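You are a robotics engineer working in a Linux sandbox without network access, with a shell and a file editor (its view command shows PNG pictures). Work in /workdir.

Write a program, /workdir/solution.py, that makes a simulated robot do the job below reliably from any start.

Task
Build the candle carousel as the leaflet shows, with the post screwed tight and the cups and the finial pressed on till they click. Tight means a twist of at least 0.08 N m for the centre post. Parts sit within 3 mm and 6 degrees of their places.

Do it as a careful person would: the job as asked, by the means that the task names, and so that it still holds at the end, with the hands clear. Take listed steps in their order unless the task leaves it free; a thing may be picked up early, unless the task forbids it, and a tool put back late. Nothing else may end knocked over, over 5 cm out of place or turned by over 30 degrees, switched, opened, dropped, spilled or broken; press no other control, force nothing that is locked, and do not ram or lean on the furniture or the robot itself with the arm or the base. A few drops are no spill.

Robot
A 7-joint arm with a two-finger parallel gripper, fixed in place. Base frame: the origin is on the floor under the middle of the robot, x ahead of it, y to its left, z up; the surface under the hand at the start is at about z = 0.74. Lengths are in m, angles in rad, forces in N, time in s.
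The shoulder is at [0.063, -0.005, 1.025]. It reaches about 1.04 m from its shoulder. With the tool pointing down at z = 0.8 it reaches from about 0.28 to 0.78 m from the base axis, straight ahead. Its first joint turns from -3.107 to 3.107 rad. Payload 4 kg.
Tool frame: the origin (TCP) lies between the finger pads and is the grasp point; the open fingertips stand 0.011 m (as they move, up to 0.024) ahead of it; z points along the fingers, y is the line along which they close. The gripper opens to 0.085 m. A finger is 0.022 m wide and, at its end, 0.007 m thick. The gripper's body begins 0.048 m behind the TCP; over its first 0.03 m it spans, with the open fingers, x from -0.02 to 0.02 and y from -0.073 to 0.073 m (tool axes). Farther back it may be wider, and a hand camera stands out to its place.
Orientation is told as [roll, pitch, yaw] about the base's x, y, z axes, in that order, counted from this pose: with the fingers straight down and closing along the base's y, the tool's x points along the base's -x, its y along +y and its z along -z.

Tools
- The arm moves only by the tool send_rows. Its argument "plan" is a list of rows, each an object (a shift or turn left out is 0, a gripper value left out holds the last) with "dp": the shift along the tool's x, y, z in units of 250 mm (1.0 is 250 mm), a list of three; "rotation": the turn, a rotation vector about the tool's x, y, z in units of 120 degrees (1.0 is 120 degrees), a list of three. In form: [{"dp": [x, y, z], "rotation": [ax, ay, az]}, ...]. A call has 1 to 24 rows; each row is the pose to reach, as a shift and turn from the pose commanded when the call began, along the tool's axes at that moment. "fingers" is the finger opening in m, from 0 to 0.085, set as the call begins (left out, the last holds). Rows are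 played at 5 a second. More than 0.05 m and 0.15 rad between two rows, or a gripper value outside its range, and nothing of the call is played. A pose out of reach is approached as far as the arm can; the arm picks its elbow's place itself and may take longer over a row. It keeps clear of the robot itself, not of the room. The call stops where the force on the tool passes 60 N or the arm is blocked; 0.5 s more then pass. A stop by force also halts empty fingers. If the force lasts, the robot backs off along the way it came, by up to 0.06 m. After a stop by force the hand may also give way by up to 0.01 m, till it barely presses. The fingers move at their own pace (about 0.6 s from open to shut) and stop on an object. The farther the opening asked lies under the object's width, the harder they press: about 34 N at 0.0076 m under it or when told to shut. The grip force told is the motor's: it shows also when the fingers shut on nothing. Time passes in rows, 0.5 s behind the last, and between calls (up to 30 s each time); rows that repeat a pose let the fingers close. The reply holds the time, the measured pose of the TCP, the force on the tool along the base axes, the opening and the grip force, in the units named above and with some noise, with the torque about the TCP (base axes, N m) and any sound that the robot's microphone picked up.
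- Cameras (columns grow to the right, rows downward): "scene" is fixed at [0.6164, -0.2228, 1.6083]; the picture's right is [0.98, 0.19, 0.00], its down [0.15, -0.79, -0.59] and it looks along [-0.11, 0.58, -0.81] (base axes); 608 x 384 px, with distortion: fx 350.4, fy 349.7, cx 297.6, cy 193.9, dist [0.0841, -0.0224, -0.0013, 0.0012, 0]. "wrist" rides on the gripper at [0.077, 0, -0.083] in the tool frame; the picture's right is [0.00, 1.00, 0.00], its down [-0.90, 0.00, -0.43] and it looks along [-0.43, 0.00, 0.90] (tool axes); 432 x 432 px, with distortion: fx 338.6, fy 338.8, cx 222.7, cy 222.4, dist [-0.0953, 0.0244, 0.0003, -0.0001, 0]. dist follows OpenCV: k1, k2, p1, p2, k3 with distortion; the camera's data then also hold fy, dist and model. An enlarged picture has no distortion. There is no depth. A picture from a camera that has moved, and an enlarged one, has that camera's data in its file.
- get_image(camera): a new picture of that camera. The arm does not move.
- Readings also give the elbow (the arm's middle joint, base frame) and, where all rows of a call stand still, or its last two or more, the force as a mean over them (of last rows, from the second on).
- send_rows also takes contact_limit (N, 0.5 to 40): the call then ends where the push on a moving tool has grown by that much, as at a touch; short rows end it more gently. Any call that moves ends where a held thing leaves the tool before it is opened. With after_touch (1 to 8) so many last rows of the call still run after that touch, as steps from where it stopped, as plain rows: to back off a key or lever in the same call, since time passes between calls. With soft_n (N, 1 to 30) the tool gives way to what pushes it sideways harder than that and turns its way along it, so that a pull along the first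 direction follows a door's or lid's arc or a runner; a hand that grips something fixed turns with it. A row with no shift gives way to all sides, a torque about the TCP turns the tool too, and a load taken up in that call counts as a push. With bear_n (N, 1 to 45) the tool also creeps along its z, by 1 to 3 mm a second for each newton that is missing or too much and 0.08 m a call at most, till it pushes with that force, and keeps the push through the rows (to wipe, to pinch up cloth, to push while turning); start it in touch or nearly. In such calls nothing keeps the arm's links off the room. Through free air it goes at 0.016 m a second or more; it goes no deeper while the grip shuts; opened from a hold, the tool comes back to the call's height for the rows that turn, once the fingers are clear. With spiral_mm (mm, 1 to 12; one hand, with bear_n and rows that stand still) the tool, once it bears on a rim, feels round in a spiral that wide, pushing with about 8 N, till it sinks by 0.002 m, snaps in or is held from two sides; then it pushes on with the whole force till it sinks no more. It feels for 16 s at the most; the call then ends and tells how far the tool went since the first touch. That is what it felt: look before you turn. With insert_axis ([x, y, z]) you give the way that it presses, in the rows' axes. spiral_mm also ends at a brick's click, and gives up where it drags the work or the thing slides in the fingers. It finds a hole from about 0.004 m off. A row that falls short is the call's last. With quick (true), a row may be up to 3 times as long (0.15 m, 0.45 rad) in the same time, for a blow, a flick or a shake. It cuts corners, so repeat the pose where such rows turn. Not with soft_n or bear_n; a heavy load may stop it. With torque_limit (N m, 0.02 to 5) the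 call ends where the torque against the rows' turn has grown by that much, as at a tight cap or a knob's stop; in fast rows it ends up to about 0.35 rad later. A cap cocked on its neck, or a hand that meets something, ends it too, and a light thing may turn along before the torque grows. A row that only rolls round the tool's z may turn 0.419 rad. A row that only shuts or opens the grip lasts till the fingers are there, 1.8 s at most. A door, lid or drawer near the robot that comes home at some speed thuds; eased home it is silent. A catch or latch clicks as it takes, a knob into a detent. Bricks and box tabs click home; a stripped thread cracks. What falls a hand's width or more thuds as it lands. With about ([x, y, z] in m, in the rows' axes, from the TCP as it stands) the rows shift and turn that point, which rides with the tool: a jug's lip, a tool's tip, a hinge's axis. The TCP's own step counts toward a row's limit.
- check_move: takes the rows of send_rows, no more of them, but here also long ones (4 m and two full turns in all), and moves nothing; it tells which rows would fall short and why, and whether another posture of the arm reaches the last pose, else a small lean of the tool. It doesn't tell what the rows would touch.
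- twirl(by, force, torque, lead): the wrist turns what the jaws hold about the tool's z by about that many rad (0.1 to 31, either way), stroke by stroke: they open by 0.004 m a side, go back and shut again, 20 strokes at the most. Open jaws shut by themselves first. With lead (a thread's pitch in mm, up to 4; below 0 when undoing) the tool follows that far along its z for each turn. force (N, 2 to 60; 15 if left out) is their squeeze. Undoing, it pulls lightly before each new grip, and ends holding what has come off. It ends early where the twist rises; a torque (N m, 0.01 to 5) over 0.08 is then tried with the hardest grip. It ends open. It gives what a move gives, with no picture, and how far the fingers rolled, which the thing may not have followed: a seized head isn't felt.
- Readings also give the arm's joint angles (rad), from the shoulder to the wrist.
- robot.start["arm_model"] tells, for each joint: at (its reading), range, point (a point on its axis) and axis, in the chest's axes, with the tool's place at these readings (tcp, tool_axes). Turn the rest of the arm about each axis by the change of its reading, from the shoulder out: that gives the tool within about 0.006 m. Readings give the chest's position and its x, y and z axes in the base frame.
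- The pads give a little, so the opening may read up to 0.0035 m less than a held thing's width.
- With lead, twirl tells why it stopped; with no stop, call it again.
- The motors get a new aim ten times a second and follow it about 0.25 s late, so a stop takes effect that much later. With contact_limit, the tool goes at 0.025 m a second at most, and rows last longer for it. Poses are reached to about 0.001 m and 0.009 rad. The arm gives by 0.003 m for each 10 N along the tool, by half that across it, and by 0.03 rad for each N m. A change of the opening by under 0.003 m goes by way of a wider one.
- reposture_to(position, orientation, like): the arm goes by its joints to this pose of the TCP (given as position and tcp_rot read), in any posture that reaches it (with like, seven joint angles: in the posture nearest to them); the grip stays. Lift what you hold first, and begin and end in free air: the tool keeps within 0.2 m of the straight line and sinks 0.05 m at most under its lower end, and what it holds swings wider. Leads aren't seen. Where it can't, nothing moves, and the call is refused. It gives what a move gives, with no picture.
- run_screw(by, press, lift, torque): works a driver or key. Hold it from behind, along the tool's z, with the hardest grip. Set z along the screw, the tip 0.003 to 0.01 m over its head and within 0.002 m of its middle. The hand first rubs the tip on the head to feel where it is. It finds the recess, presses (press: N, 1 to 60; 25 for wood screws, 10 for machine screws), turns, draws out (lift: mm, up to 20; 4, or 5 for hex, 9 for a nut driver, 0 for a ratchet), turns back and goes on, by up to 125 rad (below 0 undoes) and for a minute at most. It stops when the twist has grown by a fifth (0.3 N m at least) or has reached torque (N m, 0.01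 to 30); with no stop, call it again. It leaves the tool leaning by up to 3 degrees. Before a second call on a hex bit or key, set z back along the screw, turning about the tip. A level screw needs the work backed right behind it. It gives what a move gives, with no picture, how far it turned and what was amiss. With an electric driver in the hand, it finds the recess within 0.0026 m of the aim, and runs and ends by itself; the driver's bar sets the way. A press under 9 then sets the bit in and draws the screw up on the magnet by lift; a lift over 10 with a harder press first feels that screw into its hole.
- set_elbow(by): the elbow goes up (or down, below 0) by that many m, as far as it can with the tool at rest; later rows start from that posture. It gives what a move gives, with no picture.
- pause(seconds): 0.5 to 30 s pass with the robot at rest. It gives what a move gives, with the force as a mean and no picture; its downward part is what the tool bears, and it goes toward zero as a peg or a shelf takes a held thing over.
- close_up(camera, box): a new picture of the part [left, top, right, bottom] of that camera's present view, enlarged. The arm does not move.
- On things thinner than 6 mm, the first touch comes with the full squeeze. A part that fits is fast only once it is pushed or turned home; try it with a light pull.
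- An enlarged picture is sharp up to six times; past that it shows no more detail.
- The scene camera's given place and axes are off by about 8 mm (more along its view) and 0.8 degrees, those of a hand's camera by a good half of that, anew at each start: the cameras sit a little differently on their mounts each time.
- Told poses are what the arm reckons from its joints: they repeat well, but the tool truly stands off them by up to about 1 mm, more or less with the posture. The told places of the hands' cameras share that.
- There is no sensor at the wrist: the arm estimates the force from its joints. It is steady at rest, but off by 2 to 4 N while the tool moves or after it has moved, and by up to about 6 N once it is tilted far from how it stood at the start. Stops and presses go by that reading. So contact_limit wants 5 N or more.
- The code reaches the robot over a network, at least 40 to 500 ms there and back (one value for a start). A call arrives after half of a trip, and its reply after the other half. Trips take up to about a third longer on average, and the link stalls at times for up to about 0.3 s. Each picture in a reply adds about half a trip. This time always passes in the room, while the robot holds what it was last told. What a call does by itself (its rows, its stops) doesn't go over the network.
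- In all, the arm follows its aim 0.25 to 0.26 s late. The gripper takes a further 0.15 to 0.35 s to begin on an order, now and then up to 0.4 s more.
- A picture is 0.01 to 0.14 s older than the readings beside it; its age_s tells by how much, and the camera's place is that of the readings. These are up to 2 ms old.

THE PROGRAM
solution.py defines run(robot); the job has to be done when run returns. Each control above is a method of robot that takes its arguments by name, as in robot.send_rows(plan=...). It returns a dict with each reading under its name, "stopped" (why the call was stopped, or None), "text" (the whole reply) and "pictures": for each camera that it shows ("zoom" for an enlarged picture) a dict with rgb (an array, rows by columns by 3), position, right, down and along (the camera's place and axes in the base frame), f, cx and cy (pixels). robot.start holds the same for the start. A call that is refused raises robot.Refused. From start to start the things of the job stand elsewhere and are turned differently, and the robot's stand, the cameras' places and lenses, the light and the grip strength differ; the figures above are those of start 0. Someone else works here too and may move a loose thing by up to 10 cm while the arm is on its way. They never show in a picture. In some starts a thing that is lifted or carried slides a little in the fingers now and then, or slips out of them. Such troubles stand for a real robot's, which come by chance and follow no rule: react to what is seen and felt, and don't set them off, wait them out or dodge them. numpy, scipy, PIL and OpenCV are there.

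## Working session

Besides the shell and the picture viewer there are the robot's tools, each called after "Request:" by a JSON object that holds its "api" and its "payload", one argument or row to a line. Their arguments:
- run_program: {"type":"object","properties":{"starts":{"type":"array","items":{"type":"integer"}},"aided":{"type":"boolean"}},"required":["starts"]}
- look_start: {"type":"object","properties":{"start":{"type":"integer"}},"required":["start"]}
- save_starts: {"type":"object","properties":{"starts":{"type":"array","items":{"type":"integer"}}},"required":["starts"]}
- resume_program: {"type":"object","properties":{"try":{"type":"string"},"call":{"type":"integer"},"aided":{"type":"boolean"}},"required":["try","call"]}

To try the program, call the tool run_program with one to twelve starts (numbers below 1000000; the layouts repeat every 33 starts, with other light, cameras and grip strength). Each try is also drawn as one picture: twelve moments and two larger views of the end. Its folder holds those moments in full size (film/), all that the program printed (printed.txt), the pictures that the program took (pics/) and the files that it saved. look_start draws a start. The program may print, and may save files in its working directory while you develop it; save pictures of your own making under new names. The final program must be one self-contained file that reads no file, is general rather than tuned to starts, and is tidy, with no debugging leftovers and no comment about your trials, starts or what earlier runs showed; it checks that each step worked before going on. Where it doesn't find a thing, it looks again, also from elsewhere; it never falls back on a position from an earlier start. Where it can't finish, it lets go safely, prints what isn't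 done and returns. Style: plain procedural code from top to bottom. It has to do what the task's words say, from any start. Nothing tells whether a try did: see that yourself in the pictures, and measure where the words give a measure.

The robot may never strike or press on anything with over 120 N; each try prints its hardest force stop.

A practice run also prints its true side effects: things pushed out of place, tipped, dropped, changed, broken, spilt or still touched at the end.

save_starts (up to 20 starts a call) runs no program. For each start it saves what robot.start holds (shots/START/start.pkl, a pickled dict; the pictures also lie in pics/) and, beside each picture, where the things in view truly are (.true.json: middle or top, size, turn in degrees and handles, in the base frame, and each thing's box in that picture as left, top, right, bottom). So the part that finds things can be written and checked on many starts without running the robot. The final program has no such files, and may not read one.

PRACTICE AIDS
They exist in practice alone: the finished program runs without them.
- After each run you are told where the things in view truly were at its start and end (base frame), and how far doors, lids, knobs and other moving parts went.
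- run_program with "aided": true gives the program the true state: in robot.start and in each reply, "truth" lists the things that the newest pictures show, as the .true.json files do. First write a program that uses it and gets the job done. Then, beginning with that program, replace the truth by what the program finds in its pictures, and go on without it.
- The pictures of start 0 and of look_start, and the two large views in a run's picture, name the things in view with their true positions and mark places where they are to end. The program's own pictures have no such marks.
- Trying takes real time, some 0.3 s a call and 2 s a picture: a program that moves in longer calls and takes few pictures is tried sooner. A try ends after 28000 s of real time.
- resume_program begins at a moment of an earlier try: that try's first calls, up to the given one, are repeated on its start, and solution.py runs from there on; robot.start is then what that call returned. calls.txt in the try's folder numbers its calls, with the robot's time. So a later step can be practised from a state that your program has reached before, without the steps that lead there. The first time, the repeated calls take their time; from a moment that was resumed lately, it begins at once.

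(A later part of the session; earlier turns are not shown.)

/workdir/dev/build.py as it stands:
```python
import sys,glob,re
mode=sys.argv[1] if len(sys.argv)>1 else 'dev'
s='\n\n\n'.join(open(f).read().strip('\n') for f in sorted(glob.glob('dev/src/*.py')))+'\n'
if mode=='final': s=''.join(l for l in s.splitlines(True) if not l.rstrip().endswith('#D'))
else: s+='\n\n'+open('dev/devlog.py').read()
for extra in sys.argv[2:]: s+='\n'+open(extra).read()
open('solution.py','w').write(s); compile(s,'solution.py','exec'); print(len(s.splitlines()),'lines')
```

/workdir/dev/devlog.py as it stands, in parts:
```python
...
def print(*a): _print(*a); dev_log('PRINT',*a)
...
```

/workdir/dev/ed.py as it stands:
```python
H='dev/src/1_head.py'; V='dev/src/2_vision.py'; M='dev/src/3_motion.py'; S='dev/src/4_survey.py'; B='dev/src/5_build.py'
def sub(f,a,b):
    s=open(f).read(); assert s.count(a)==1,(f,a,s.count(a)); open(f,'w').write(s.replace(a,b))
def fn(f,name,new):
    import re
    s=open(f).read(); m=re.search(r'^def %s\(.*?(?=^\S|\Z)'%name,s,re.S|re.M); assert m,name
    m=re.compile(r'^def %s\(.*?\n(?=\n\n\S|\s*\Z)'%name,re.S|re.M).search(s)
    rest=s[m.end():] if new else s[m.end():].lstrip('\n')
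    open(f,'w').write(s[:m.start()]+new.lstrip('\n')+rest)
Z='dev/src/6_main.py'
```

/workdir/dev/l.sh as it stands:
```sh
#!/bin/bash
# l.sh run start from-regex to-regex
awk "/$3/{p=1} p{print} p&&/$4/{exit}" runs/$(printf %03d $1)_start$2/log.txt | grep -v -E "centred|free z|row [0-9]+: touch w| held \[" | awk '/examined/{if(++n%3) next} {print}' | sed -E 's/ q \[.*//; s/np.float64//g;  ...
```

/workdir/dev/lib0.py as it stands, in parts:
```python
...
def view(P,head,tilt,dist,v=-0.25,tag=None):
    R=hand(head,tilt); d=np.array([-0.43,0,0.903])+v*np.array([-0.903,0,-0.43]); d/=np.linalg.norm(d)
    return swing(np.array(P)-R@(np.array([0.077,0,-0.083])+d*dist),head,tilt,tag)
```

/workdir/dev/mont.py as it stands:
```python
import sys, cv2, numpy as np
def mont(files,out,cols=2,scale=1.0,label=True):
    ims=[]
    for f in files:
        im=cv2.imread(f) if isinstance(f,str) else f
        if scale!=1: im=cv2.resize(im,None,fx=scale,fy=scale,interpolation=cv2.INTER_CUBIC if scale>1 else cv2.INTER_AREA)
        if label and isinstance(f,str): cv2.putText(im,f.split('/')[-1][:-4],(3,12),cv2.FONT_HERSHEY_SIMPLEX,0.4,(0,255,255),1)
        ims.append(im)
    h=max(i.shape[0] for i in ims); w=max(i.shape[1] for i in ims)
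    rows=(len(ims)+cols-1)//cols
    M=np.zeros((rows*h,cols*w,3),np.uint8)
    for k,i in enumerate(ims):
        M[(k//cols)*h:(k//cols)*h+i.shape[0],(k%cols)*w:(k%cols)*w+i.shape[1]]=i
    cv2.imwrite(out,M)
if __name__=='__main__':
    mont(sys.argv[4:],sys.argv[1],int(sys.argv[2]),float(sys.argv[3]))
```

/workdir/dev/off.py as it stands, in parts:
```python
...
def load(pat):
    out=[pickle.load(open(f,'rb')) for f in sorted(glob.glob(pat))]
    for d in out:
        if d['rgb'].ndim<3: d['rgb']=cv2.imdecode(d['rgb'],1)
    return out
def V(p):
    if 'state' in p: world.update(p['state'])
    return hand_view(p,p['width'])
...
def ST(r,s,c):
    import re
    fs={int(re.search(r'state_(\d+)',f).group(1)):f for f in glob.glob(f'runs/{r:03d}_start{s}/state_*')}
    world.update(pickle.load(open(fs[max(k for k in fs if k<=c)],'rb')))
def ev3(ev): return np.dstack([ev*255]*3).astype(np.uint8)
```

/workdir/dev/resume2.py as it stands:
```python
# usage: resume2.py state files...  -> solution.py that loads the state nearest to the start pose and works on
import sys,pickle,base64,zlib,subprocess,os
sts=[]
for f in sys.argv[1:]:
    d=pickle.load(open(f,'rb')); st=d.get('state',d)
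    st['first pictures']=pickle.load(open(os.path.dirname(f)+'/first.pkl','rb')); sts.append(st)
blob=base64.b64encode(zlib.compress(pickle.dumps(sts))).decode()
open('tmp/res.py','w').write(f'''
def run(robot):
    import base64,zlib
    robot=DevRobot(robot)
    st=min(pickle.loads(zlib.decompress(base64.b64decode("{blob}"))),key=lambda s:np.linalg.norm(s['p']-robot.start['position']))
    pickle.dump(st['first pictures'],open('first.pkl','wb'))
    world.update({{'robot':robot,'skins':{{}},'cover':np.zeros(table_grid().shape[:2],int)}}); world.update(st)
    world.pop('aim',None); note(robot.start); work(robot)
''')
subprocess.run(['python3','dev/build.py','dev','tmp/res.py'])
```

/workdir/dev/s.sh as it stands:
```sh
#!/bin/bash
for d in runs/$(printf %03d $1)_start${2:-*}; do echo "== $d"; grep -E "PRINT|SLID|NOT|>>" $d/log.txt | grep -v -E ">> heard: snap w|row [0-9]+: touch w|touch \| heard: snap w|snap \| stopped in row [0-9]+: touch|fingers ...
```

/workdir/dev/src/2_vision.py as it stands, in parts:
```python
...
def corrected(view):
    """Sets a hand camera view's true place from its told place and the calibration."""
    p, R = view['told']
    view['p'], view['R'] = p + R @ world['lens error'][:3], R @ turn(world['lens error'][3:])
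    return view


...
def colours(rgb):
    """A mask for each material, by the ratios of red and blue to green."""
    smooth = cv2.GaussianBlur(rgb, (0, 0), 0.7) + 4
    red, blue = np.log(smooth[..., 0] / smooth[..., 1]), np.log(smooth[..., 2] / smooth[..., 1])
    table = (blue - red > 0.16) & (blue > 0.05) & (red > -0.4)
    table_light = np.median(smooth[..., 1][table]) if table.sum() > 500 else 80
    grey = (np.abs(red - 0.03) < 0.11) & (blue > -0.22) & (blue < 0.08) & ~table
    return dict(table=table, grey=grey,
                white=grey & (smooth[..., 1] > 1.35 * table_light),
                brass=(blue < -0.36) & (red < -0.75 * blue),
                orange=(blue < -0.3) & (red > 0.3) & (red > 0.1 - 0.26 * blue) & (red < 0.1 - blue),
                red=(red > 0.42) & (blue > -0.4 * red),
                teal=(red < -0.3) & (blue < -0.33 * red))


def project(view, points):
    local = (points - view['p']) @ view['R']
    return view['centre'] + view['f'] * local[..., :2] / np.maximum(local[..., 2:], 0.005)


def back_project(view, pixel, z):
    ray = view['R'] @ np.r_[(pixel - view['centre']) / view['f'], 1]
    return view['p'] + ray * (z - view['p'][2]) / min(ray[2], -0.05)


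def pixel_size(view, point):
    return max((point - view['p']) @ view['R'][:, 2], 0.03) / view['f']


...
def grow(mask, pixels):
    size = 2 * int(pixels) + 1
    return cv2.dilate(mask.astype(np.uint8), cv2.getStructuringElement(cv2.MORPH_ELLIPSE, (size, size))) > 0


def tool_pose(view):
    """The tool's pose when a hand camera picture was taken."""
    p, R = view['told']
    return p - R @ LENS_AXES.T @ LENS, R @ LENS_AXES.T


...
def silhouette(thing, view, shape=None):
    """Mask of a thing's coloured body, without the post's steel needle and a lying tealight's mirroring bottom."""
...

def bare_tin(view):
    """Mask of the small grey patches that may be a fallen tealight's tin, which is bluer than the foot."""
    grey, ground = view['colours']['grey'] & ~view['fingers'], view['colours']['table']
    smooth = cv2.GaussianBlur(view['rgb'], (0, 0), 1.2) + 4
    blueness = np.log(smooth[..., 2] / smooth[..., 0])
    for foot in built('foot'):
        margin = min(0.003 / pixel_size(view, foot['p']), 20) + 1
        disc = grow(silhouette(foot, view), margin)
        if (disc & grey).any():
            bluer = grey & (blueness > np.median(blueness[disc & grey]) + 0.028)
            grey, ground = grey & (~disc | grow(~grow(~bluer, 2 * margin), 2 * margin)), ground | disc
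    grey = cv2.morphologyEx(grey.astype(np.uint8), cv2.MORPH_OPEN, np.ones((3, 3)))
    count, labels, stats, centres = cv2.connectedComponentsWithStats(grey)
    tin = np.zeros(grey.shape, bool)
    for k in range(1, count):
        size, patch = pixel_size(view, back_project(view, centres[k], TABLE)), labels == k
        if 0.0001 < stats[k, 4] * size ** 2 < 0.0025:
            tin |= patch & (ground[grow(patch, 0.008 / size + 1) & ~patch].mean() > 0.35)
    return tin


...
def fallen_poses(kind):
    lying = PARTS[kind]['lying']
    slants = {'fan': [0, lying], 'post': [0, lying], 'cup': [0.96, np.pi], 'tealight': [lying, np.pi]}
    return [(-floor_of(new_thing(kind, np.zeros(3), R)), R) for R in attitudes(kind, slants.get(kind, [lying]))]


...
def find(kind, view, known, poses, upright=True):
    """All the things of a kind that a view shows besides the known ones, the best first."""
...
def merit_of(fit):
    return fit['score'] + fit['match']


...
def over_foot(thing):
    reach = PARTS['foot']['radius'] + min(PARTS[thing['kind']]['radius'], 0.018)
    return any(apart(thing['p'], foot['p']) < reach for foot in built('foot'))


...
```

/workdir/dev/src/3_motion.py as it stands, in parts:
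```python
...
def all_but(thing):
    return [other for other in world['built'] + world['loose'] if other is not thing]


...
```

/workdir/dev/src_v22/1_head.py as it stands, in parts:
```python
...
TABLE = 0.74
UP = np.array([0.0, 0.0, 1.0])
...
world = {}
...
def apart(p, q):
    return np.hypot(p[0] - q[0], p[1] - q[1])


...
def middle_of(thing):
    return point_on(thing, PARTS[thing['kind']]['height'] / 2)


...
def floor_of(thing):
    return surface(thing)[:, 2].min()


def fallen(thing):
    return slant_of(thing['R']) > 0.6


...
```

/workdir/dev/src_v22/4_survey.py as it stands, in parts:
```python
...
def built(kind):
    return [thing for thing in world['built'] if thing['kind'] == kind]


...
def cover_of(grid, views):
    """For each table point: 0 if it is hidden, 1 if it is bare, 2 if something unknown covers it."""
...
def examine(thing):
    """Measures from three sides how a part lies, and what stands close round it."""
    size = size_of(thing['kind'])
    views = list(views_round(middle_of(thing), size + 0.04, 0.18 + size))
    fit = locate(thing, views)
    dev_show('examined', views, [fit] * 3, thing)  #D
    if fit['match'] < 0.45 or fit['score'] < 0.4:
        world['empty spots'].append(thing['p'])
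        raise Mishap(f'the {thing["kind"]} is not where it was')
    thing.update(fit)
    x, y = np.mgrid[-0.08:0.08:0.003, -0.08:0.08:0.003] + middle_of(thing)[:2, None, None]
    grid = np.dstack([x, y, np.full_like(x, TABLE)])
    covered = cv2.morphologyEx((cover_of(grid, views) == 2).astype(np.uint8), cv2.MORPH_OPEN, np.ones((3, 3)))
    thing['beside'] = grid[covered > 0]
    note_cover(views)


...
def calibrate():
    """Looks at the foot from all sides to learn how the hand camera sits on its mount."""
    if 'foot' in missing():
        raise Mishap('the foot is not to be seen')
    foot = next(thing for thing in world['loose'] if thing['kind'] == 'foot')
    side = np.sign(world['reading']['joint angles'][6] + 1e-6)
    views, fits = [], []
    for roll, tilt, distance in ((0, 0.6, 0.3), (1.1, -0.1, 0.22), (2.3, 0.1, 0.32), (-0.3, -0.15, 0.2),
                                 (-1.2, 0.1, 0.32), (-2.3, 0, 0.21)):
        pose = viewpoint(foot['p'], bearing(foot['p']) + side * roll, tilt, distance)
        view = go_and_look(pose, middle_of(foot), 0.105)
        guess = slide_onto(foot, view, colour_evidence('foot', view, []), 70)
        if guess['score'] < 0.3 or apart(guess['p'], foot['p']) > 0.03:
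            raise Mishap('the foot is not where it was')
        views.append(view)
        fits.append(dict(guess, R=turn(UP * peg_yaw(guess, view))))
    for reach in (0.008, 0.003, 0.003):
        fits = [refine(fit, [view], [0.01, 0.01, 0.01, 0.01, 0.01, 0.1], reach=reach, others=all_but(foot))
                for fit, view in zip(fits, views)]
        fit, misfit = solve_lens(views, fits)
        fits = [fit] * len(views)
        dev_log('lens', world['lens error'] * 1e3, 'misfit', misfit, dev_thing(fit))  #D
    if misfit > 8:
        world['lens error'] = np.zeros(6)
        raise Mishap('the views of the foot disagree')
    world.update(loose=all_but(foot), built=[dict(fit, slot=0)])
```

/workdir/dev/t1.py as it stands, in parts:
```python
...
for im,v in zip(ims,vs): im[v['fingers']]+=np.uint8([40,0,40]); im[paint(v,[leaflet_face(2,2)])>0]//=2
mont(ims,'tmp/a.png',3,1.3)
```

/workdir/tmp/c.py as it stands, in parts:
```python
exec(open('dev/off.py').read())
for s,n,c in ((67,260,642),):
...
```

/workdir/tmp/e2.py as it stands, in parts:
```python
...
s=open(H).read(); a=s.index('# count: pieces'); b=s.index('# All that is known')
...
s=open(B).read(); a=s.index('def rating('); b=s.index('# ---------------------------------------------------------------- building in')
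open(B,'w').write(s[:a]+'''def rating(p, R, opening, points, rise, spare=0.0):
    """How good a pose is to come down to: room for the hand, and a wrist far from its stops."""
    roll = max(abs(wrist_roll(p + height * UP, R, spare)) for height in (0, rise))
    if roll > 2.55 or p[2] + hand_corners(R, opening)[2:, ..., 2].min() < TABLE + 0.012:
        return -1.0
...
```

```bash
cd /workdir; bash dev/l.sh 31 107 'slipped out' 'xxxx' | grep -v -E "seated|  (fan|drop|finial) | (fan|drop|finial) \[" | head -60; ls runs/031_start107/*survey.jpg | sed -n 4,20p | tr '\n' ' '; python3 dev/mont.py tmp/m.png 4 1 $(ls runs/031_start107/*survey.jpg | sed -n 4,15p)
```

```text
c185 PRINT Trying again: the tealight slipped out of the fingers
c189 ELBOW 0.1013 [ 0.36 0.48 0.88 1.55 -0.48 1.31 -1.34] [515.8 -67.59 997.68]
c190 >> out of reach, approached as far as the arm can: row 1 w 0.0853 g 0.1000
c190 ELBOW now 0.0440 [ 0.09 0.4 0.45 1.54 -0.28 1.24 -1.52] [515.9 -67.49 997.88]
c191 v65 carousel foot [535.4 -15.9 740.5] slant 0.0 m 0.78 |T d [-0.6 0.1 0.5] tilt 0 moved [-0.21 -0.11 -0.04] 0.0deg
c204 survey -0.9505 0.7142 leaflet (array([ 0.71, -0.01, 0.74]), (0.0)) missing ['tealight']
c218 survey -0.9505 0.7142 leaflet (array([ 0.71, -0.01, 0.74]), (0.0)) missing []
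c218 tealight [788.1 298.3 759.1] slant 89.4 sc 0.58 m 0.58 |T d [270.4 262.9 -21.8] tilt 0
c218 STEP tealight 2 cpu 50.4286
c224 v82 examined tealight [795.4 327.1 778.8] slant 142.7 sc 0.63 m 0.70 |T d [264. 288.7 -9.3] tilt 0 moved [-28.41 -8.83 -19.72] 122.5deg
c224 grip -0.0003 roll -2.3643 tilt 1.0000 0.0380 False [0. 0. 0.04]
c225 ELBOW 0.1416 [ 1.06 1.15 0.8 1.37 0.65 0.14 -1.63] [773.9 329.9 850.7]
c226 >> out of reach, approached as far as the arm can: row 1 w 0.0452 g 0.0000
c226 ELBOW now 0.0519 [ 0.82 1.03 0.31 1.36 1.49 0.43 -2.17] [774.4 329.6 850.6]
c228 v83 near tealight [794.9 327.5 778.9] slant 143.6 sc 0.63 m 0.19 |T d [263.6 289. -9.3] tilt 0 moved [-0.53 -0.3 -0.09] 0.9deg
c235 v86 examined tealight [814.9 311.9 786. ] slant 135.1 sc 0.73 m 0.57 |T d [283. 270.6 -1.4] tilt 0 moved [-24.44 3.73 -7.18] 18.9deg
c235 grip -0.0026 roll -0.0443 tilt 0.4300 0.0380 False [0. 0. 0.04]
c238 v87 near tealight [814.7 311.7 786. ] slant 134.7 sc 0.73 m 0.18 |T d [282.8 270.3 -1.4] tilt 0 moved [-0.27 0.11 0.05] 0.8deg
c245 v90 examined tealight [810.2 331.6 801.8] slant 148.4 sc 0.65 m 0.54 |T d [280.3 295.1 13.1] tilt 0 moved [ 17.76 9.61 -15.8 ] 34.4deg
c245 grip -0.0157 roll -2.0462 tilt 1.0574 0.0380 False [0. 0. 0.04]
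c249 v91 near tealight [809.9 331.8 801.7] slant 147.3 sc 0.65 m 0.46 |T d [279.6 295. 13.1] tilt 0 moved [-0.4 -0.02 0.1 ] 2.8deg
c256 v94 examined tealight [848.4 378.7 727.6] slant 102.7 sc 0.33 m 0.24 |T d [327. 347.2 -55.4] tilt 0 moved [ 7.94 60.17 74.23] 78.9deg
c256 PRINT Trying again: the tealight is not where it was
c261 v96 carousel foot [535.2 -16.2 740.5] slant 0.0 m 0.77 |T d [-0.8 -0.2 0.5] tilt 0 moved [-0.06 -0.1 -0.02] 0.0deg
c267 ELBOW 0.1348 [ 0.38 0.71 0.98 1.43 -0.69 1.33 -1.31] [581.88 -48.68 947.42]
c268 >> out of reach, approached as far as the arm can: row 1 w 0.0853 g 0.0000
c268 ELBOW now 0.0424 [ 0.06 0.58 0.36 1.42 -0.32 1.18 -1.6 ] [582.18 -48.68 947.82]
c275 survey -0.9505 0.7142 leaflet (array([ 0.71, -0.01, 0.74]), (0.0)) missing ['tealight']
c289 survey -0.9505 0.7142 leaflet (array([ 0.71, -0.01, 0.74]), (0.0)) missing []
c289 tealight [788.1 298.2 758.8] slant 89.5 sc 0.58 m 0.67 |T d [270.3 263. -22.1] tilt 0
c289 STEP tealight 2 cpu 103.3834
c295 v113 examined tealight [796. 327.3 777.5] slant 143.6 sc 0.62 m 0.68 |T d [264.7 288.8 -10.7] tilt 0 moved [-28.58 -9.32 -18.71] 121.3deg
c295 grip -0.0003 roll -2.3609 tilt 1.0000 0.0380 False [0. 0. 0.04]
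c296 ELBOW 0.1441 [ 1.06 1.16 0.81 1.36 0.59 0.14 -1.59] [774.35 329.51 848.56]
c297 >> out of reach, approached as far as the arm can: row 1 w 0.0452 g 0.0000
c297 ELBOW now 0.0460 [ 0.81 1.04 0.28 1.35 1.52 0.46 -2.19] [774.35 329.11 848.76]
c299 v114 near tealight [795.7 327.9 777.5] slant 143.7 sc 0.62 m 0.21 |T d [264.4 289.5 -10.7] tilt 0 moved [-0.33 -0.57 -0. ] 0.5deg
c306 v117 examined tealight [814.5 310.9 787.9] slant 135.2 sc 0.73 m 0.53 |T d [282.5 269.7 0.5] tilt 0 moved [-24.57 2.23 -10.34] 19.2deg
c306 grip -0.0036 roll -0.0400 tilt 0.4300 0.0380 False [0. 0. 0.04]
c309 v118 near tealight [814.5 310.6 788. ] slant 136.0 sc 0.73 m 0.17 |T d [282.7 269.3 0.5] tilt 0 moved [-0.08 0.31 -0.08] 1.1deg
c316 v121 examined tealight [807.3 331.9 806.5] slant 147.4 sc 0.66 m 0.58 |T d [277.2 295.5 17.9] tilt 0 moved [ 20.4 8.72 -18.61] 33.8deg
c316 grip -0.0078 roll -1.9549 tilt 1.0321 0.0380 False [0. 0. 0.04]
c319 v122 near tealight [806.9 331.8 806.5] slant 147.3 sc 0.66 m 0.48 |T d [276.8 295.4 17.9] tilt 0 moved [-0.28 0.39 0. ] 0.9deg
c326 v125 examined tealight [852.2 378.9 718.7] slant 103.7 sc 0.31 m 0.24 |T d [331.1 347.2 -64.4] tilt 0 moved [ 2.8 64.93 87.74] 80.0deg
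c326 PRINT Trying again: the tealight is not where it was
c331 v127 carousel foot [535.2 -16.1 740.5] slant 0.0 m 0.76 |T d [-0.8 -0.1 0.5] tilt 0 moved [-0.01 -0.1 -0.03] 0.0deg
c337 ELBOW 0.1380 [ 0.39 0.72 0.99 1.43 -0.71 1.34 -1.3 ] [581.96 -49.08 947.48]
c338 >> out of reach, approached as far as the arm can: row 1 w 0.0853 g 0.0000
c338 ELBOW now 0.0564 [ 0.11 0.59 0.45 1.42 -0.38 1.19 -1.55] [581.96 -48.88 947.28]
c345 survey -0.9505 0.7142 leaflet (array([ 0.71, -0.01, 0.74]), (0.0)) missing ['tealight', 'drop']
c350 ELBOW 0.1098 [ 0.39 0.5 0.94 1.55 -0.52 1.33 -1.3 ] [515.31 -66.91 998.04]
c351 >> out of reach, approached as far as the arm can: row 1 w 0.0853 g 0.1000
c351 ELBOW now 0.0698 [ 0.22 0.43 0.65 1.55 -0.38 1.27 -1.43] [515.61 -66.91 998.34]
c360 survey -0.9505 0.7142 leaflet (array([ 0.71, -0.01, 0.74]), (0.0)) missing []
c360 tealight [827.6 378.3 759.1] slant 89.6 sc 0.58 m 0.48 |T d [307.6 346. -21.8] tilt 0
c360 STEP tealight 2 cpu 155.0468
c366 v144 examined tealight [835. 399. 766.8] slant 134.7 sc 0.33 m 0.39 |T d [302.7 359.5 -20.5] tilt 0 moved [-19.8 -9.64 -7.73] 120.8deg
c366 PRINT Trying again: the tealight is not where it was
c371 v146 carousel foot [535.3 -15.8 740.5] slant 0.0 m 0.79 |T d [-0.7 0.2 0.5] tilt 0 moved [-0.24 0.02 -0.04] 0.0deg
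c377 ELBOW -0.1245 [-0.44 0.78 -0.76 1.44 0.67 1.16 1.38] [590.38 -41.6 891.93]
runs/031_start107/v003_survey.jpg runs/031_start107/v004_survey.jpg runs/031_start107/v005_survey.jpg runs/031_start107/v006_survey.jpg runs/031_start107/v070_survey.jpg runs/031_start107/v071_survey.jpg runs/031_start107/v072_survey.jpg runs/031_start107/v073_survey.jpg runs/031_start107/v074_survey.jpg runs/031_start107/v075_survey.jpg runs/031_start107/v076_survey.jpg runs/031_start107/v077_survey.jpg runs/031_start107/v078_survey.jpg runs/031_start107/v079_survey.jpg runs/031_start107/v101_survey.jpg runs/031_start107/v102_survey.jpg runs/031_start107/v103_survey.jpg 
```

View /workdir/tmp/m.png

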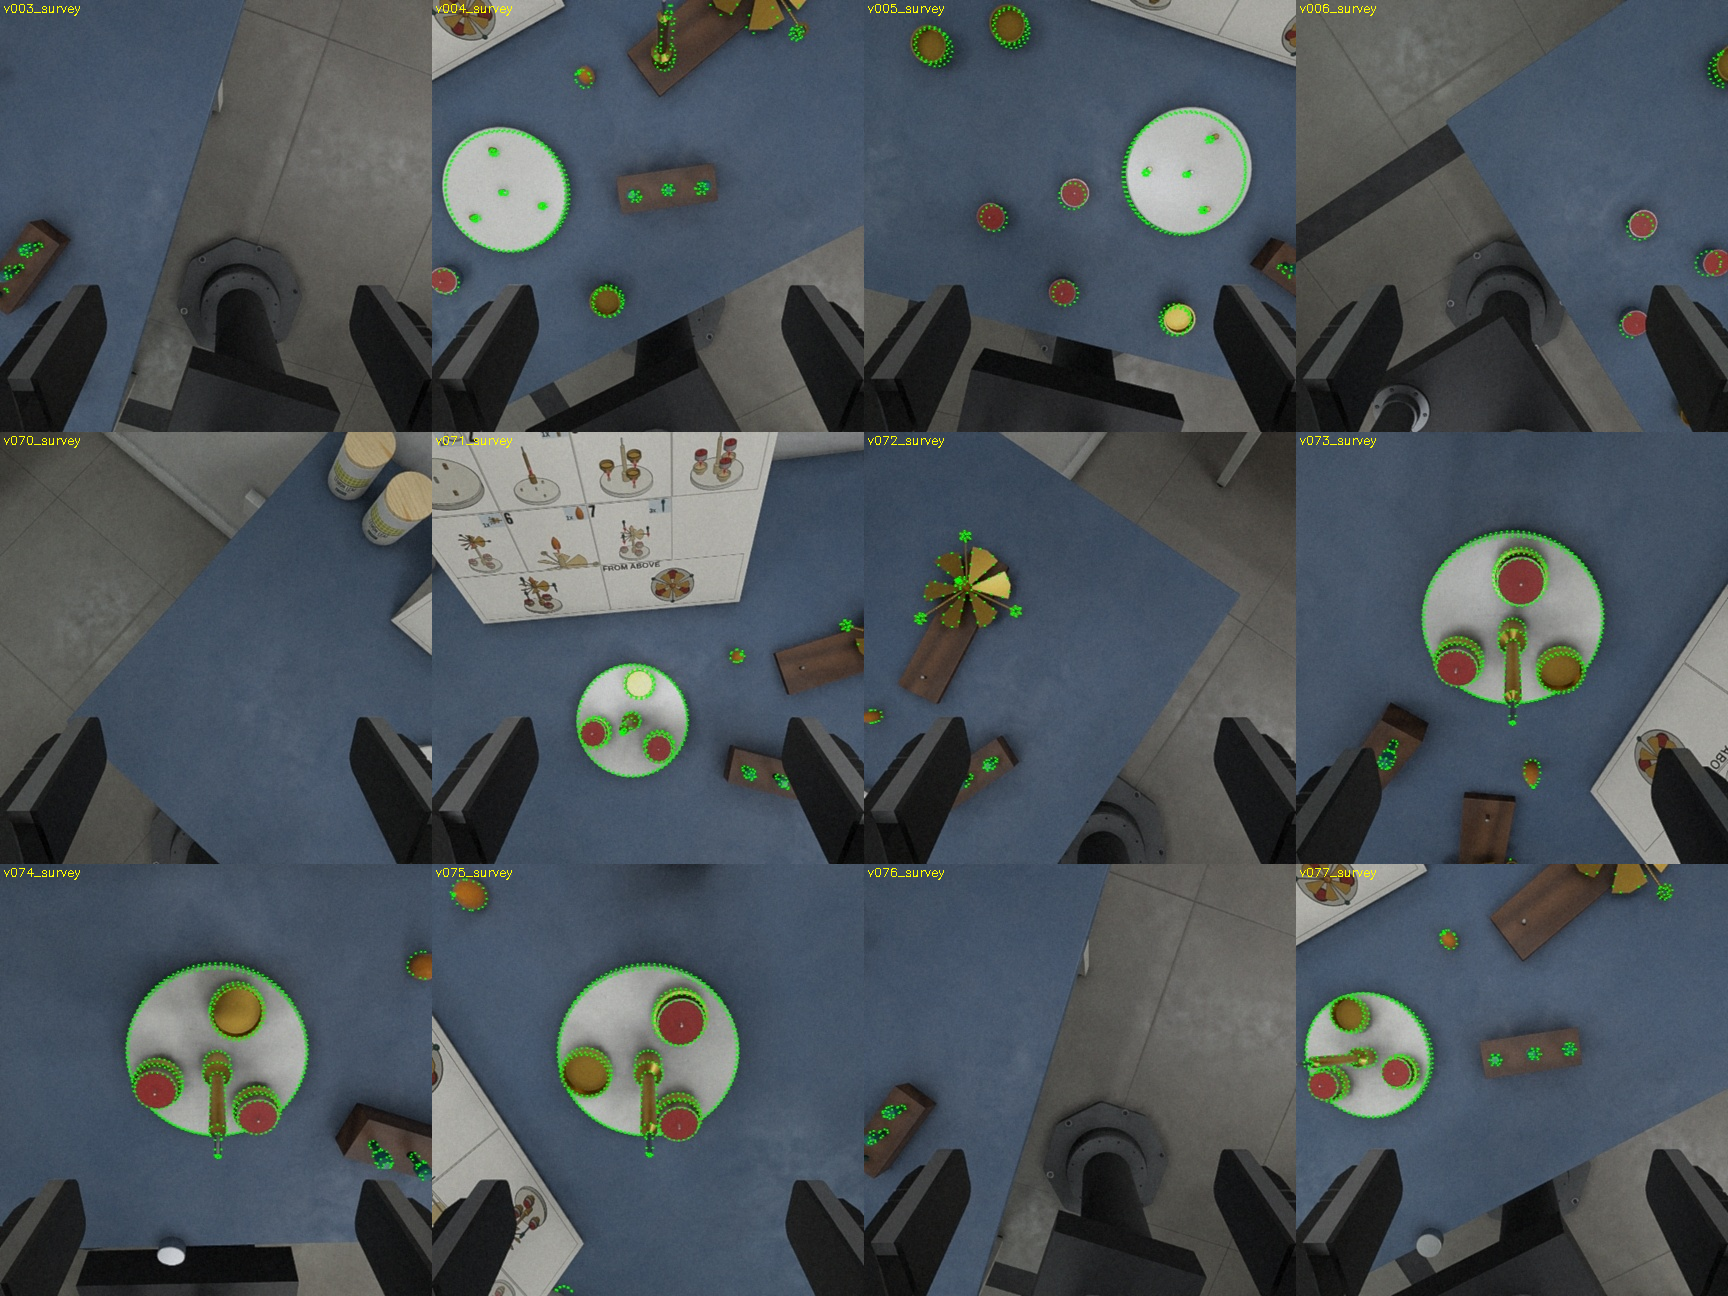

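```bash
cd /workdir; grep -h "examined tealight" runs/02[2-9]_*/log.txt runs/03*/log.txt | awk 'NR%3==0' | sed -E 's/.*slant ([0-9.]+) sc ([0-9.]+) m ([0-9.]+)( \|T d \[([^]]*)\].*tilt ([0-9]+))?.*/\1 sc \2 m \3 d \5 tilt \6/' | awk '{d=sqrt($7^2+$8^2); printf "%s sl %d %.2f+%.2f=%.2f\n", (NF>8&&d<6?"true ":"FALSE"), $1,$3,$5,$3+$5}' | sort -t= -k2 | pr -3 -t -w 130
cat > tmp/a.py <<'E'
exec(open('dev/off.py').read())
import re,os
rows=[]
for d in sorted(glob.glob('runs/02[3-7]_*')+glob.glob('runs/031_*')):
    log=open(d+'/log.txt').read()
    if 'tealight slipped' not in log: continue
    fb=None
    for f in sorted(glob.glob(d+'/v*_seat.jpg')[:0]+glob.glob(d+'/v*_survey.jpg')+glob.glob(d+'/v*_examined.jpg')):
        p=load(re.sub(r'_[a-z]+\.jpg','.pkl',f))[0]
        T=[x for x in p['truth'] or [] if x['name']=='tealight' and x['tilt']>60]
        if not T: continue
        rows.append((d,re.sub(r'_[a-z]+\.jpg','.pkl',f),T[0]['centre'],T[0]['tilt']))
pickle.dump(rows,open('tmp/tin.pkl','wb'))
from collections import Counter
print(Counter((r[0][5:],r[3]>150) for r in rows))
E
python3 tmp/a.py
```

```text
FALSE sl 144 0.00+0.00=0.00		   true	 sl 145 0.73+0.34=1.07		      true  sl 90 0.79+0.79=1.58
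FALSE sl 179 0.00+0.00=0.00		   true	 sl 146 0.74+0.33=1.07		      true  sl 89 0.77+0.83=1.60
FALSE sl 89 0.00+0.00=0.00		   true	 sl 147 0.74+0.33=1.07		      true  sl 90 0.83+0.87=1.70
FALSE sl 89 0.00+0.00=0.00		   true	 sl 140 0.72+0.36=1.08		      true  sl 89 0.87+0.85=1.72
FALSE sl 89 0.00+0.00=0.00		   true	 sl 146 0.75+0.35=1.10		      true  sl 90 0.83+0.90=1.73
FALSE sl 89 0.00+0.00=0.00		   FALSE sl 138 0.71+0.46=1.17		      true  sl 0 0.75+1.00=1.75
FALSE sl 89 0.00+0.00=0.00		   FALSE sl 143 0.66+0.52=1.18		      true  sl 179 0.86+0.90=1.76
FALSE sl 90 0.00+0.00=0.00		   FALSE sl 148 0.65+0.54=1.19		      true  sl 179 0.80+0.99=1.79
FALSE sl 156 0.05+0.17=0.22		   FALSE sl 144 0.57+0.67=1.24		      true  sl 179 0.82+0.98=1.80
FALSE sl 118 0.25+0.13=0.38		   FALSE sl 147 0.66+0.58=1.24		      true  sl 179 0.83+0.97=1.80
FALSE sl 86 0.15+0.27=0.42		   FALSE sl 135 0.73+0.53=1.26		      true  sl 179 0.84+0.97=1.81
FALSE sl 145 0.12+0.33=0.45		   FALSE sl 135 0.73+0.57=1.30		      true  sl 0 0.83+1.00=1.83
FALSE sl 135 0.14+0.35=0.49		   FALSE sl 143 0.62+0.68=1.30		      true  sl 0 0.97+0.92=1.89
FALSE sl 137 0.18+0.32=0.50		   FALSE sl 142 0.63+0.70=1.33		      true  sl 0 0.97+1.00=1.97
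FALSE sl 103 0.31+0.24=0.55		   true	 sl 89 0.72+0.81=1.53		      true  sl 0 0.97+1.00=1.97
FALSE sl 102 0.33+0.24=0.57		   true	 sl 89 0.79+0.74=1.53		      true  sl 0 0.98+1.00=1.98
FALSE sl 134 0.33+0.39=0.72		   true	 sl 90 0.74+0.82=1.56		      true  sl 0 0.98+1.00=1.98
FALSE sl 134 0.49+0.36=0.85
Counter({('031_start107', True): 107, ('027_start66', True): 102, ('027_start78', True): 13, ('024_start33', False): 9, ('031_start106', False): 9, ('024_start33', True): 6, ('027_start78', False): 3})
```

```bash
cd /workdir; for k in post cup fan finial drop; do echo $k; grep -h "examined $k" runs/02[4-9]_*/log.txt runs/03*/log.txt | awk 'NR%3==0' | sed -E 's/.*slant ([0-9.]+) sc ([0-9.]+) m ([0-9.]+)( \|T d \[([^]]*)\].*tilt ([0-9]+))?.*/\1 sc \2 m \3 d \5 tilt \6/' | awk '{d=sqrt($7^2+$8^2); if($3+$5>0.7) printf "%.2f%s\n", $3+$5,(NF>8&&d<18?"":"F")}' | sort | head -22 | tr '\n' ' '; echo; done
cat > tmp/a.py <<'E'
exec(open('dev/off.py').read())
rows=pickle.load(open('tmp/tin.pkl','rb'))
from collections import Counter
cnt=Counter(); ims=[]; FB={}
for d,f,c,tilt in rows:
    cnt[d]+=1
    if cnt[d]>(16 if '78' in d or '33' in d else 7): continue
    if d not in FB:
        v=V(load(sorted(glob.glob(d+'/v*_seat.jpg'))[0].replace('_seat.jpg','.pkl'))[0]); s=cv2.GaussianBlur(v['rgb'],(0,0),1.2)+4
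        FB[d]=np.median(np.log(s[...,2]/s[...,0])[(silhouette(built('foot')[0],v)>0)&v['colours']['white']])
    v=V(load(f)[0]); s=cv2.GaussianBlur(v['rgb'],(0,0),1.2)+4; b=np.log(s[...,2]/s[...,0])-FB[d]
    light=s[...,1]/np.median(s[...,1][v['colours']['table']])
    u=project(v,np.array(c)+(0.009*UP if tilt>150 else 0)); 
    if not (10<u[0]<420 and 10<u[1]<420) or v['fingers'][int(u[1]),int(u[0])]: cnt[d]-=1; continue
    h=0.06/pixel_size(v,np.array(c)); k=72/h
    M=np.float32([[k,0,-(u[0]-h)*k],[0,k,-(u[1]-h)*k]])
    m=v['colours']['grey']&(b>0.025)&(light>0.8)
    a=cv2.warpAffine(v['rgb'][...,::-1].astype(np.uint8),M,(144,144)); bb=cv2.warpAffine(ev3(m*0.7+0.3*v['colours']['grey']),M,(144,144))
    cv2.putText(bb,f"{b[int(u[1]),int(u[0])]:.3f} {light[int(u[1]),int(u[0])]:.2f}",(2,12),0,0.4,(0,255,255)); cv2.putText(a,f[5:].replace('_start','/')[:-4],(2,12),0,0.4,(0,255,255))
    ims+=[a,bb]
print(FB)
cv2.imwrite('tmp/a.png',np.vstack([np.hstack(ims[i:i+12]+[ims[0]*0]*(12-len(ims[i:i+12]))) for i in range(0,len(ims),12)]))
E
python3 tmp/a.py
```

```text
post
1.31 1.37 1.37 1.41 1.42 1.44 1.45 1.45 1.46 1.46 1.46 1.46 1.47 1.47 1.48 1.48 1.49 1.49 1.49 1.49 1.49 1.49 
cup
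1.20 1.32 1.38 1.58 1.66 1.67 1.75 1.77 1.79 1.80 1.80 1.80 1.81 1.81 1.82 1.83 1.83 1.84 1.85 1.87 1.89 1.89 
fan
1.63 1.65 1.66 1.66 1.75 1.80 1.81 1.81 1.82 1.82 1.82 1.83 1.86 
finial
1.50 1.51 1.52 1.54 1.54 1.55 1.57 1.60 1.60 1.61 1.61 1.63 1.71 1.79 1.79 1.79 1.79 1.80 1.80 1.80 1.80 1.82 
drop
0.86 0.86 0.89 0.98 1.00 1.03F 1.04 1.06 1.07 1.08F 1.30 1.42 1.45 1.47 1.47 1.52 1.52 1.55 1.62 1.62 1.62 1.64 
{'runs/024_start33': np.float32(-0.05029646), 'runs/027_start66': np.float32(-0.08757448), 'runs/027_start78': np.float32(0.027060479), 'runs/031_start106': np.float32(0.03285278), 'runs/031_start107': np.float32(-0.013336443)}
```

View /workdir/tmp/a.png

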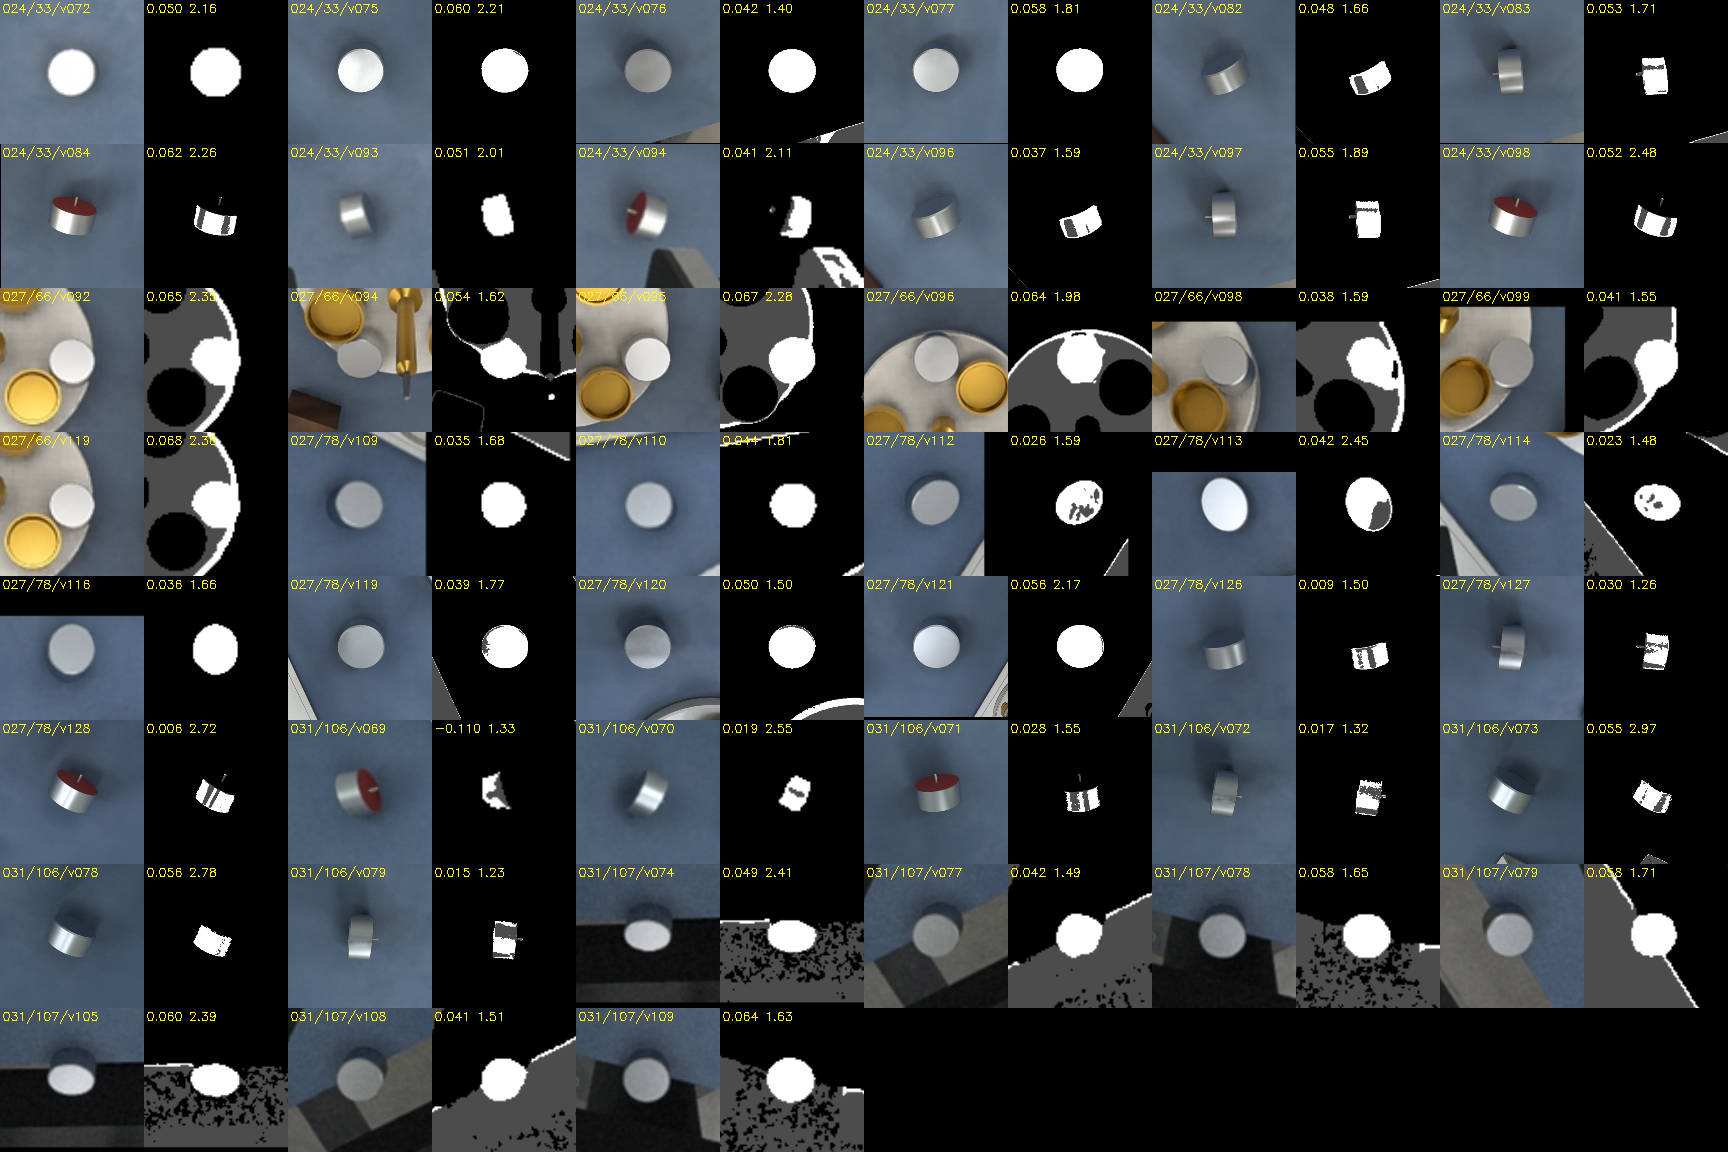

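```bash
cd /workdir; cat > tmp/e.py <<'E'
exec(open('dev/ed.py').read())
fn(V,'bare_tin','''
def small_patches(mask, view):
    """The patches of a mask that are about as large as a tealight, each with the size of its pixels."""
    count, labels, stats, centres = cv2.connectedComponentsWithStats(mask.astype(np.uint8))
    for k in range(1, count):
        size = pixel_size(view, back_project(view, centres[k], TABLE))
        if 0.0001 < stats[k, 4] * size ** 2 < 0.0025:
            yield labels == k, size


def bare_tin(view):
    """Mask of what may be a fallen tealight's tin: grey amid bare table, or broad, pale and bluer than the foot."""
    foot, hues = built('foot')[0], view['colours']
    margin = min(0.003 / pixel_size(view, back_project(view, view['centre'], TABLE)), 20) + 1
    grey = hues['grey'] & ~view['fingers'] & ~grow(silhouette(foot, view), margin)
    bluer = hues['pale'] & ~view['fingers'] & (hues['blueness'] > foot['blueness'] + 0.022)
    tin = np.zeros(grey.shape, bool)
    for patch, size in small_patches(broad(grey, 1), view):
        tin |= patch & (hues['table'][grow(patch, 0.008 / size + 1) & ~patch].mean() > 0.35)
    for patch, _ in small_patches(broad(bluer, 2 * margin), view):
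        tin |= patch
    return tin
''')
sub(V,'''def tool_pose(view):''','''def broad(mask, pixels):
    """A mask without its lines and specks."""
    return grow(~grow(~mask, pixels), pixels)


def tool_pose(view):''')
sub(V,'''    return dict(table=table, grey=grey,
                white=''','''    return dict(table=table, grey=grey, blueness=cv2.GaussianBlur(blue - red, (0, 0), 1),
                pale=grey & (smooth[..., 1] > 1.1 * table_light),
                white=''')
sub(S,'''    world.update(loose=all_but(foot), built=[dict(fit, slot=0)])''','''    blueness = [view['colours']['blueness'][view['colours']['white'] & (silhouette(fit, view) > 0)] for view in views]
    world.update(loose=all_but(foot), built=[dict(fit, slot=0, blueness=np.median(np.concatenate(blueness)))])''')
sub(S,'''    if fit['match'] < 0.45 or fit['score'] < 0.4:
''','''    doubtful = fit['kind'] == 'tealight' and merit_of(fit) < 1.4 and floor_of(fit) > TABLE + 0.004
    if fit['match'] < 0.45 or fit['score'] < 0.4 or doubtful and not over_foot(fit):
''')
sub(S,'''    covered = cv2.morphologyEx((cover_of(grid, views) == 2).astype(np.uint8), cv2.MORPH_OPEN, np.ones((3, 3)))
    thing['beside'] = grid[covered > 0]
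''','''    covered = cv2.morphologyEx((cover_of(grid, views) == 2).astype(np.uint8), cv2.MORPH_OPEN, np.ones((3, 3)))
    thing['beside'] = grid[covered > 0]
''')
E
python3 tmp/e.py; grep -n "colour_evidence(" dev/src/*.py | cut -c1-170
cat > tmp/a.py <<'E'
exec(open('dev/off.py').read())
import re
def fb(d):
    vs=[V(load(f)[0]) for f in sorted(glob.glob(d+'/v0[01]*.pkl')) if not glob.glob(f[:-4]+'_*.jpg')][:6]
    ST(int(d[5:8]),int(d[14:]),60); fit=built('foot')[0]
    return np.median(np.concatenate([view['colours']['blueness'][view['colours']['white'] & (silhouette(fit, corrected(view)) > 0)] for view in vs]))
rows=pickle.load(open('tmp/tin.pkl','rb'))
from collections import Counter
cnt=Counter(); ims=[]; FB={}
for d,f,c,tilt in rows:
    cnt[d]+=1
    if cnt[d]>(16 if '78' in d or '33' in d else 9): continue
    if d not in FB: FB[d]=fb(d)
    v=V(load(f)[0]); built('foot')[0]['blueness']=FB[d]
    u=project(v,np.array(c)+(0.009*UP if tilt>150 else 0)); 
    if not (10<u[0]<420 and 10<u[1]<420) or v['fingers'][int(u[1]),int(u[0])]: cnt[d]-=1; continue
    known=[t for t in all_but(None) if not (t['kind']=='tealight' and not t['sure'])]
    fits=find('tealight',v,known,fallen_poses('tealight'),False)
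    print(f[5:],tilt,[(round(merit_of(x),2),round(apart(middle_of(x),c)*1e3)) for x in fits if fallen(x)])
print(FB)
E
python3 tmp/a.py | sed 's/np.float64//g'
```

```text
dev/src/2_vision.py:321:def colour_evidence(kind, view, known, upright=True):
dev/src/2_vision.py:378:    evidence, sway = colour_evidence(kind, view, known, upright), 0.005 if upright else 0.05
dev/src/2_vision.py:488:        evidence = colour_evidence(kind, view, known, False)
dev/src/4_survey.py:152:        guess = slide_onto(foot, view, colour_evidence('foot', view, []), 70)
dev/src/5_build.py:382:        brass, teal = colour_evidence('fan', view, held_part()), colour_evidence('drop', view, held_part())
dev/src/5_build.py:594:        fit['score'] = best_overlap(fit, view, colour_evidence(kind, view, []), 0)[0]
024_start33/v072.pkl 180 [((1.77), 0)]
024_start33/v075.pkl 180 [((1.8), 1)]
024_start33/v076.pkl 180 [((1.88), 3)]
024_start33/v077.pkl 180 [((1.78), 1)]
024_start33/v082.pkl 90 [((1.73), 1)]
024_start33/v083.pkl 90 [((1.59), 1)]
024_start33/v084.pkl 90 [((1.81), 0)]
024_start33/v093.pkl 90 [((1.7), 1)]
024_start33/v094.pkl 90 [((1.73), 369), ((1.72), 1), ((1.56), 453), ((1.47), 207), ((1.05), 518)]
024_start33/v096.pkl 90 [((1.74), 0)]
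024_start33/v097.pkl 90 [((1.51), 1)]
024_start33/v098.pkl 90 [((1.83), 1)]
027_start66/v092.pkl 180 [((1.84), 7), ((1.67), 242), ((1.48), 331), ((1.1), 455), ((1.08), 474)]
027_start66/v094.pkl 180 [((1.89), 2)]
027_start66/v095.pkl 180 [((1.92), 6)]
027_start66/v096.pkl 180 [((1.91), 1)]
027_start66/v098.pkl 180 [((1.75), 2)]
027_start66/v099.pkl 180 [((1.86), 2)]
027_start66/v119.pkl 180 [((1.86), 7), ((1.66), 243), ((1.41), 335), ((1.16), 447)]
027_start66/v121.pkl 180 [((1.9), 2)]
027_start66/v122.pkl 180 [((1.9), 1)]
027_start78/v109.pkl 180 [((1.95), 2), ((1.57), 175), ((1.45), 270), ((1.22), 435)]
027_start78/v110.pkl 180 [((1.95), 1), ((1.19), 166), ((1.03), 268)]
027_start78/v112.pkl 180 [((1.97), 4)]
027_start78/v113.pkl 180 [((1.96), 1), ((1.42), 382)]
027_start78/v114.pkl 180 [((1.96), 5)]
027_start78/v116.pkl 180 [((1.97), 2)]
027_start78/v119.pkl 180 [((1.94), 4)]
027_start78/v120.pkl 180 [((1.92), 3)]
027_start78/v121.pkl 180 [((1.86), 3)]
027_start78/v126.pkl 90 [((1.5), 1)]
027_start78/v127.pkl 90 [((1.35), 4)]
027_start78/v128.pkl 90 [((1.74), 0)]
031_start106/v069.pkl 90 [((1.59), 2), ((1.31), 467), ((1.26), 292)]
031_start106/v070.pkl 90 [((1.46), 5)]
031_start106/v071.pkl 90 [((1.58), 2)]
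031_start106/v072.pkl 90 [((1.45), 4)]
031_start106/v073.pkl 90 [((1.59), 2)]
031_start106/v078.pkl 90 [((1.53), 2)]
031_start106/v079.pkl 90 [((1.59), 1)]
031_start106/v080.pkl 90 [((1.61), 2)]
031_start107/v074.pkl 180 [((1.96), 3), ((1.06), 288)]
031_start107/v077.pkl 180 [((1.9), 2)]
031_start107/v078.pkl 180 [((1.95), 2)]
031_start107/v079.pkl 180 [((1.97), 3)]
031_start107/v105.pkl 180 [((1.97), 3)]
031_start107/v108.pkl 180 [((1.9), 1)]
031_start107/v109.pkl 180 [((1.96), 2)]
031_start107/v110.pkl 180 [((1.95), 3)]
031_start107/v136.pkl 180 [((1.98), 3), ((1.01), 288)]
{'runs/024_start33': np.float32(-0.049311575), 'runs/027_start66': np.float32(-0.08511571), 'runs/027_start78': np.float32(0.027094766), 'runs/031_start106': np.float32(0.03375016), 'runs/031_start107': np.float32(-0.012521142)}
```

```bash
cd /workdir; python3 - <<'E'
import pickle
d=pickle.load(open('runs/031_start107/v064.pkl','rb'))['state']; d['built'][0]['blueness']=-0.0125
pickle.dump(d,open('runs/031_start107/res.pkl','wb'))
E
ls runs/031_start107/v064*; python3 dev/resume2.py runs/031_start107/res.pkl; bash dev/s.sh 31 | grep -v "out of reach, approached" | grep -v "not where it was" | head -70
```

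```text
runs/031_start107/v064.pkl
runs/031_start107/v064_mishap.jpg
2029 lines
== runs/031_start100
[695 c315] PRINT The carousel is built.
== runs/031_start101
[580 c318] PRINT The carousel is built.
== runs/031_start102
[727 c307] PRINT The carousel is built.
== runs/031_start103
[608 c325] PRINT The carousel is built.
== runs/031_start104
[551 c301] PRINT The carousel is built.
== runs/031_start105
[272 c81]   >> stopped in row 7: the held thing left the tool; the commanded pose is now the measured one w 0.0000 g 29.7000
[448 c169]   >> stopped in row 4: the held thing left the tool; the commanded pose is now the measured one w 0.0316 g 0.1000
[886 c420] PRINT The carousel is built.
== runs/031_start106
[295 c112]   SLID cup [-0.   -0.05 -3.5 ] [ 0.06 -1.31  0.18]
[466 c213] PRINT set down -0.0103 [0.33 0.58 0.78] 0.1475
[525 c236] PRINT set down 0.0155 [0.27 0.5  0.77] -0.5665
[761 c397] PRINT The carousel is built.
== runs/031_start107
[495 c93]   SLID cup [0.   0.07 3.36] [-0.1   0.06  0.03]
[634 c185]   >> stopped in row 7: the held thing left the tool; the commanded pose is now the measured one w 0.0325 g 0.1000
== runs/031_start111
[367 c159]   >> stopped in row 4: the held thing left the tool; the commanded pose is now the measured one w 0.0326 g 0.0000
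[638 c349] PRINT The carousel is built.
== runs/031_start113
[696 c336] PRINT The carousel is built.
== runs/031_start79
[626 c321] PRINT The carousel is built.
== runs/031_start99
[689 c341] PRINT The carousel is built.
```

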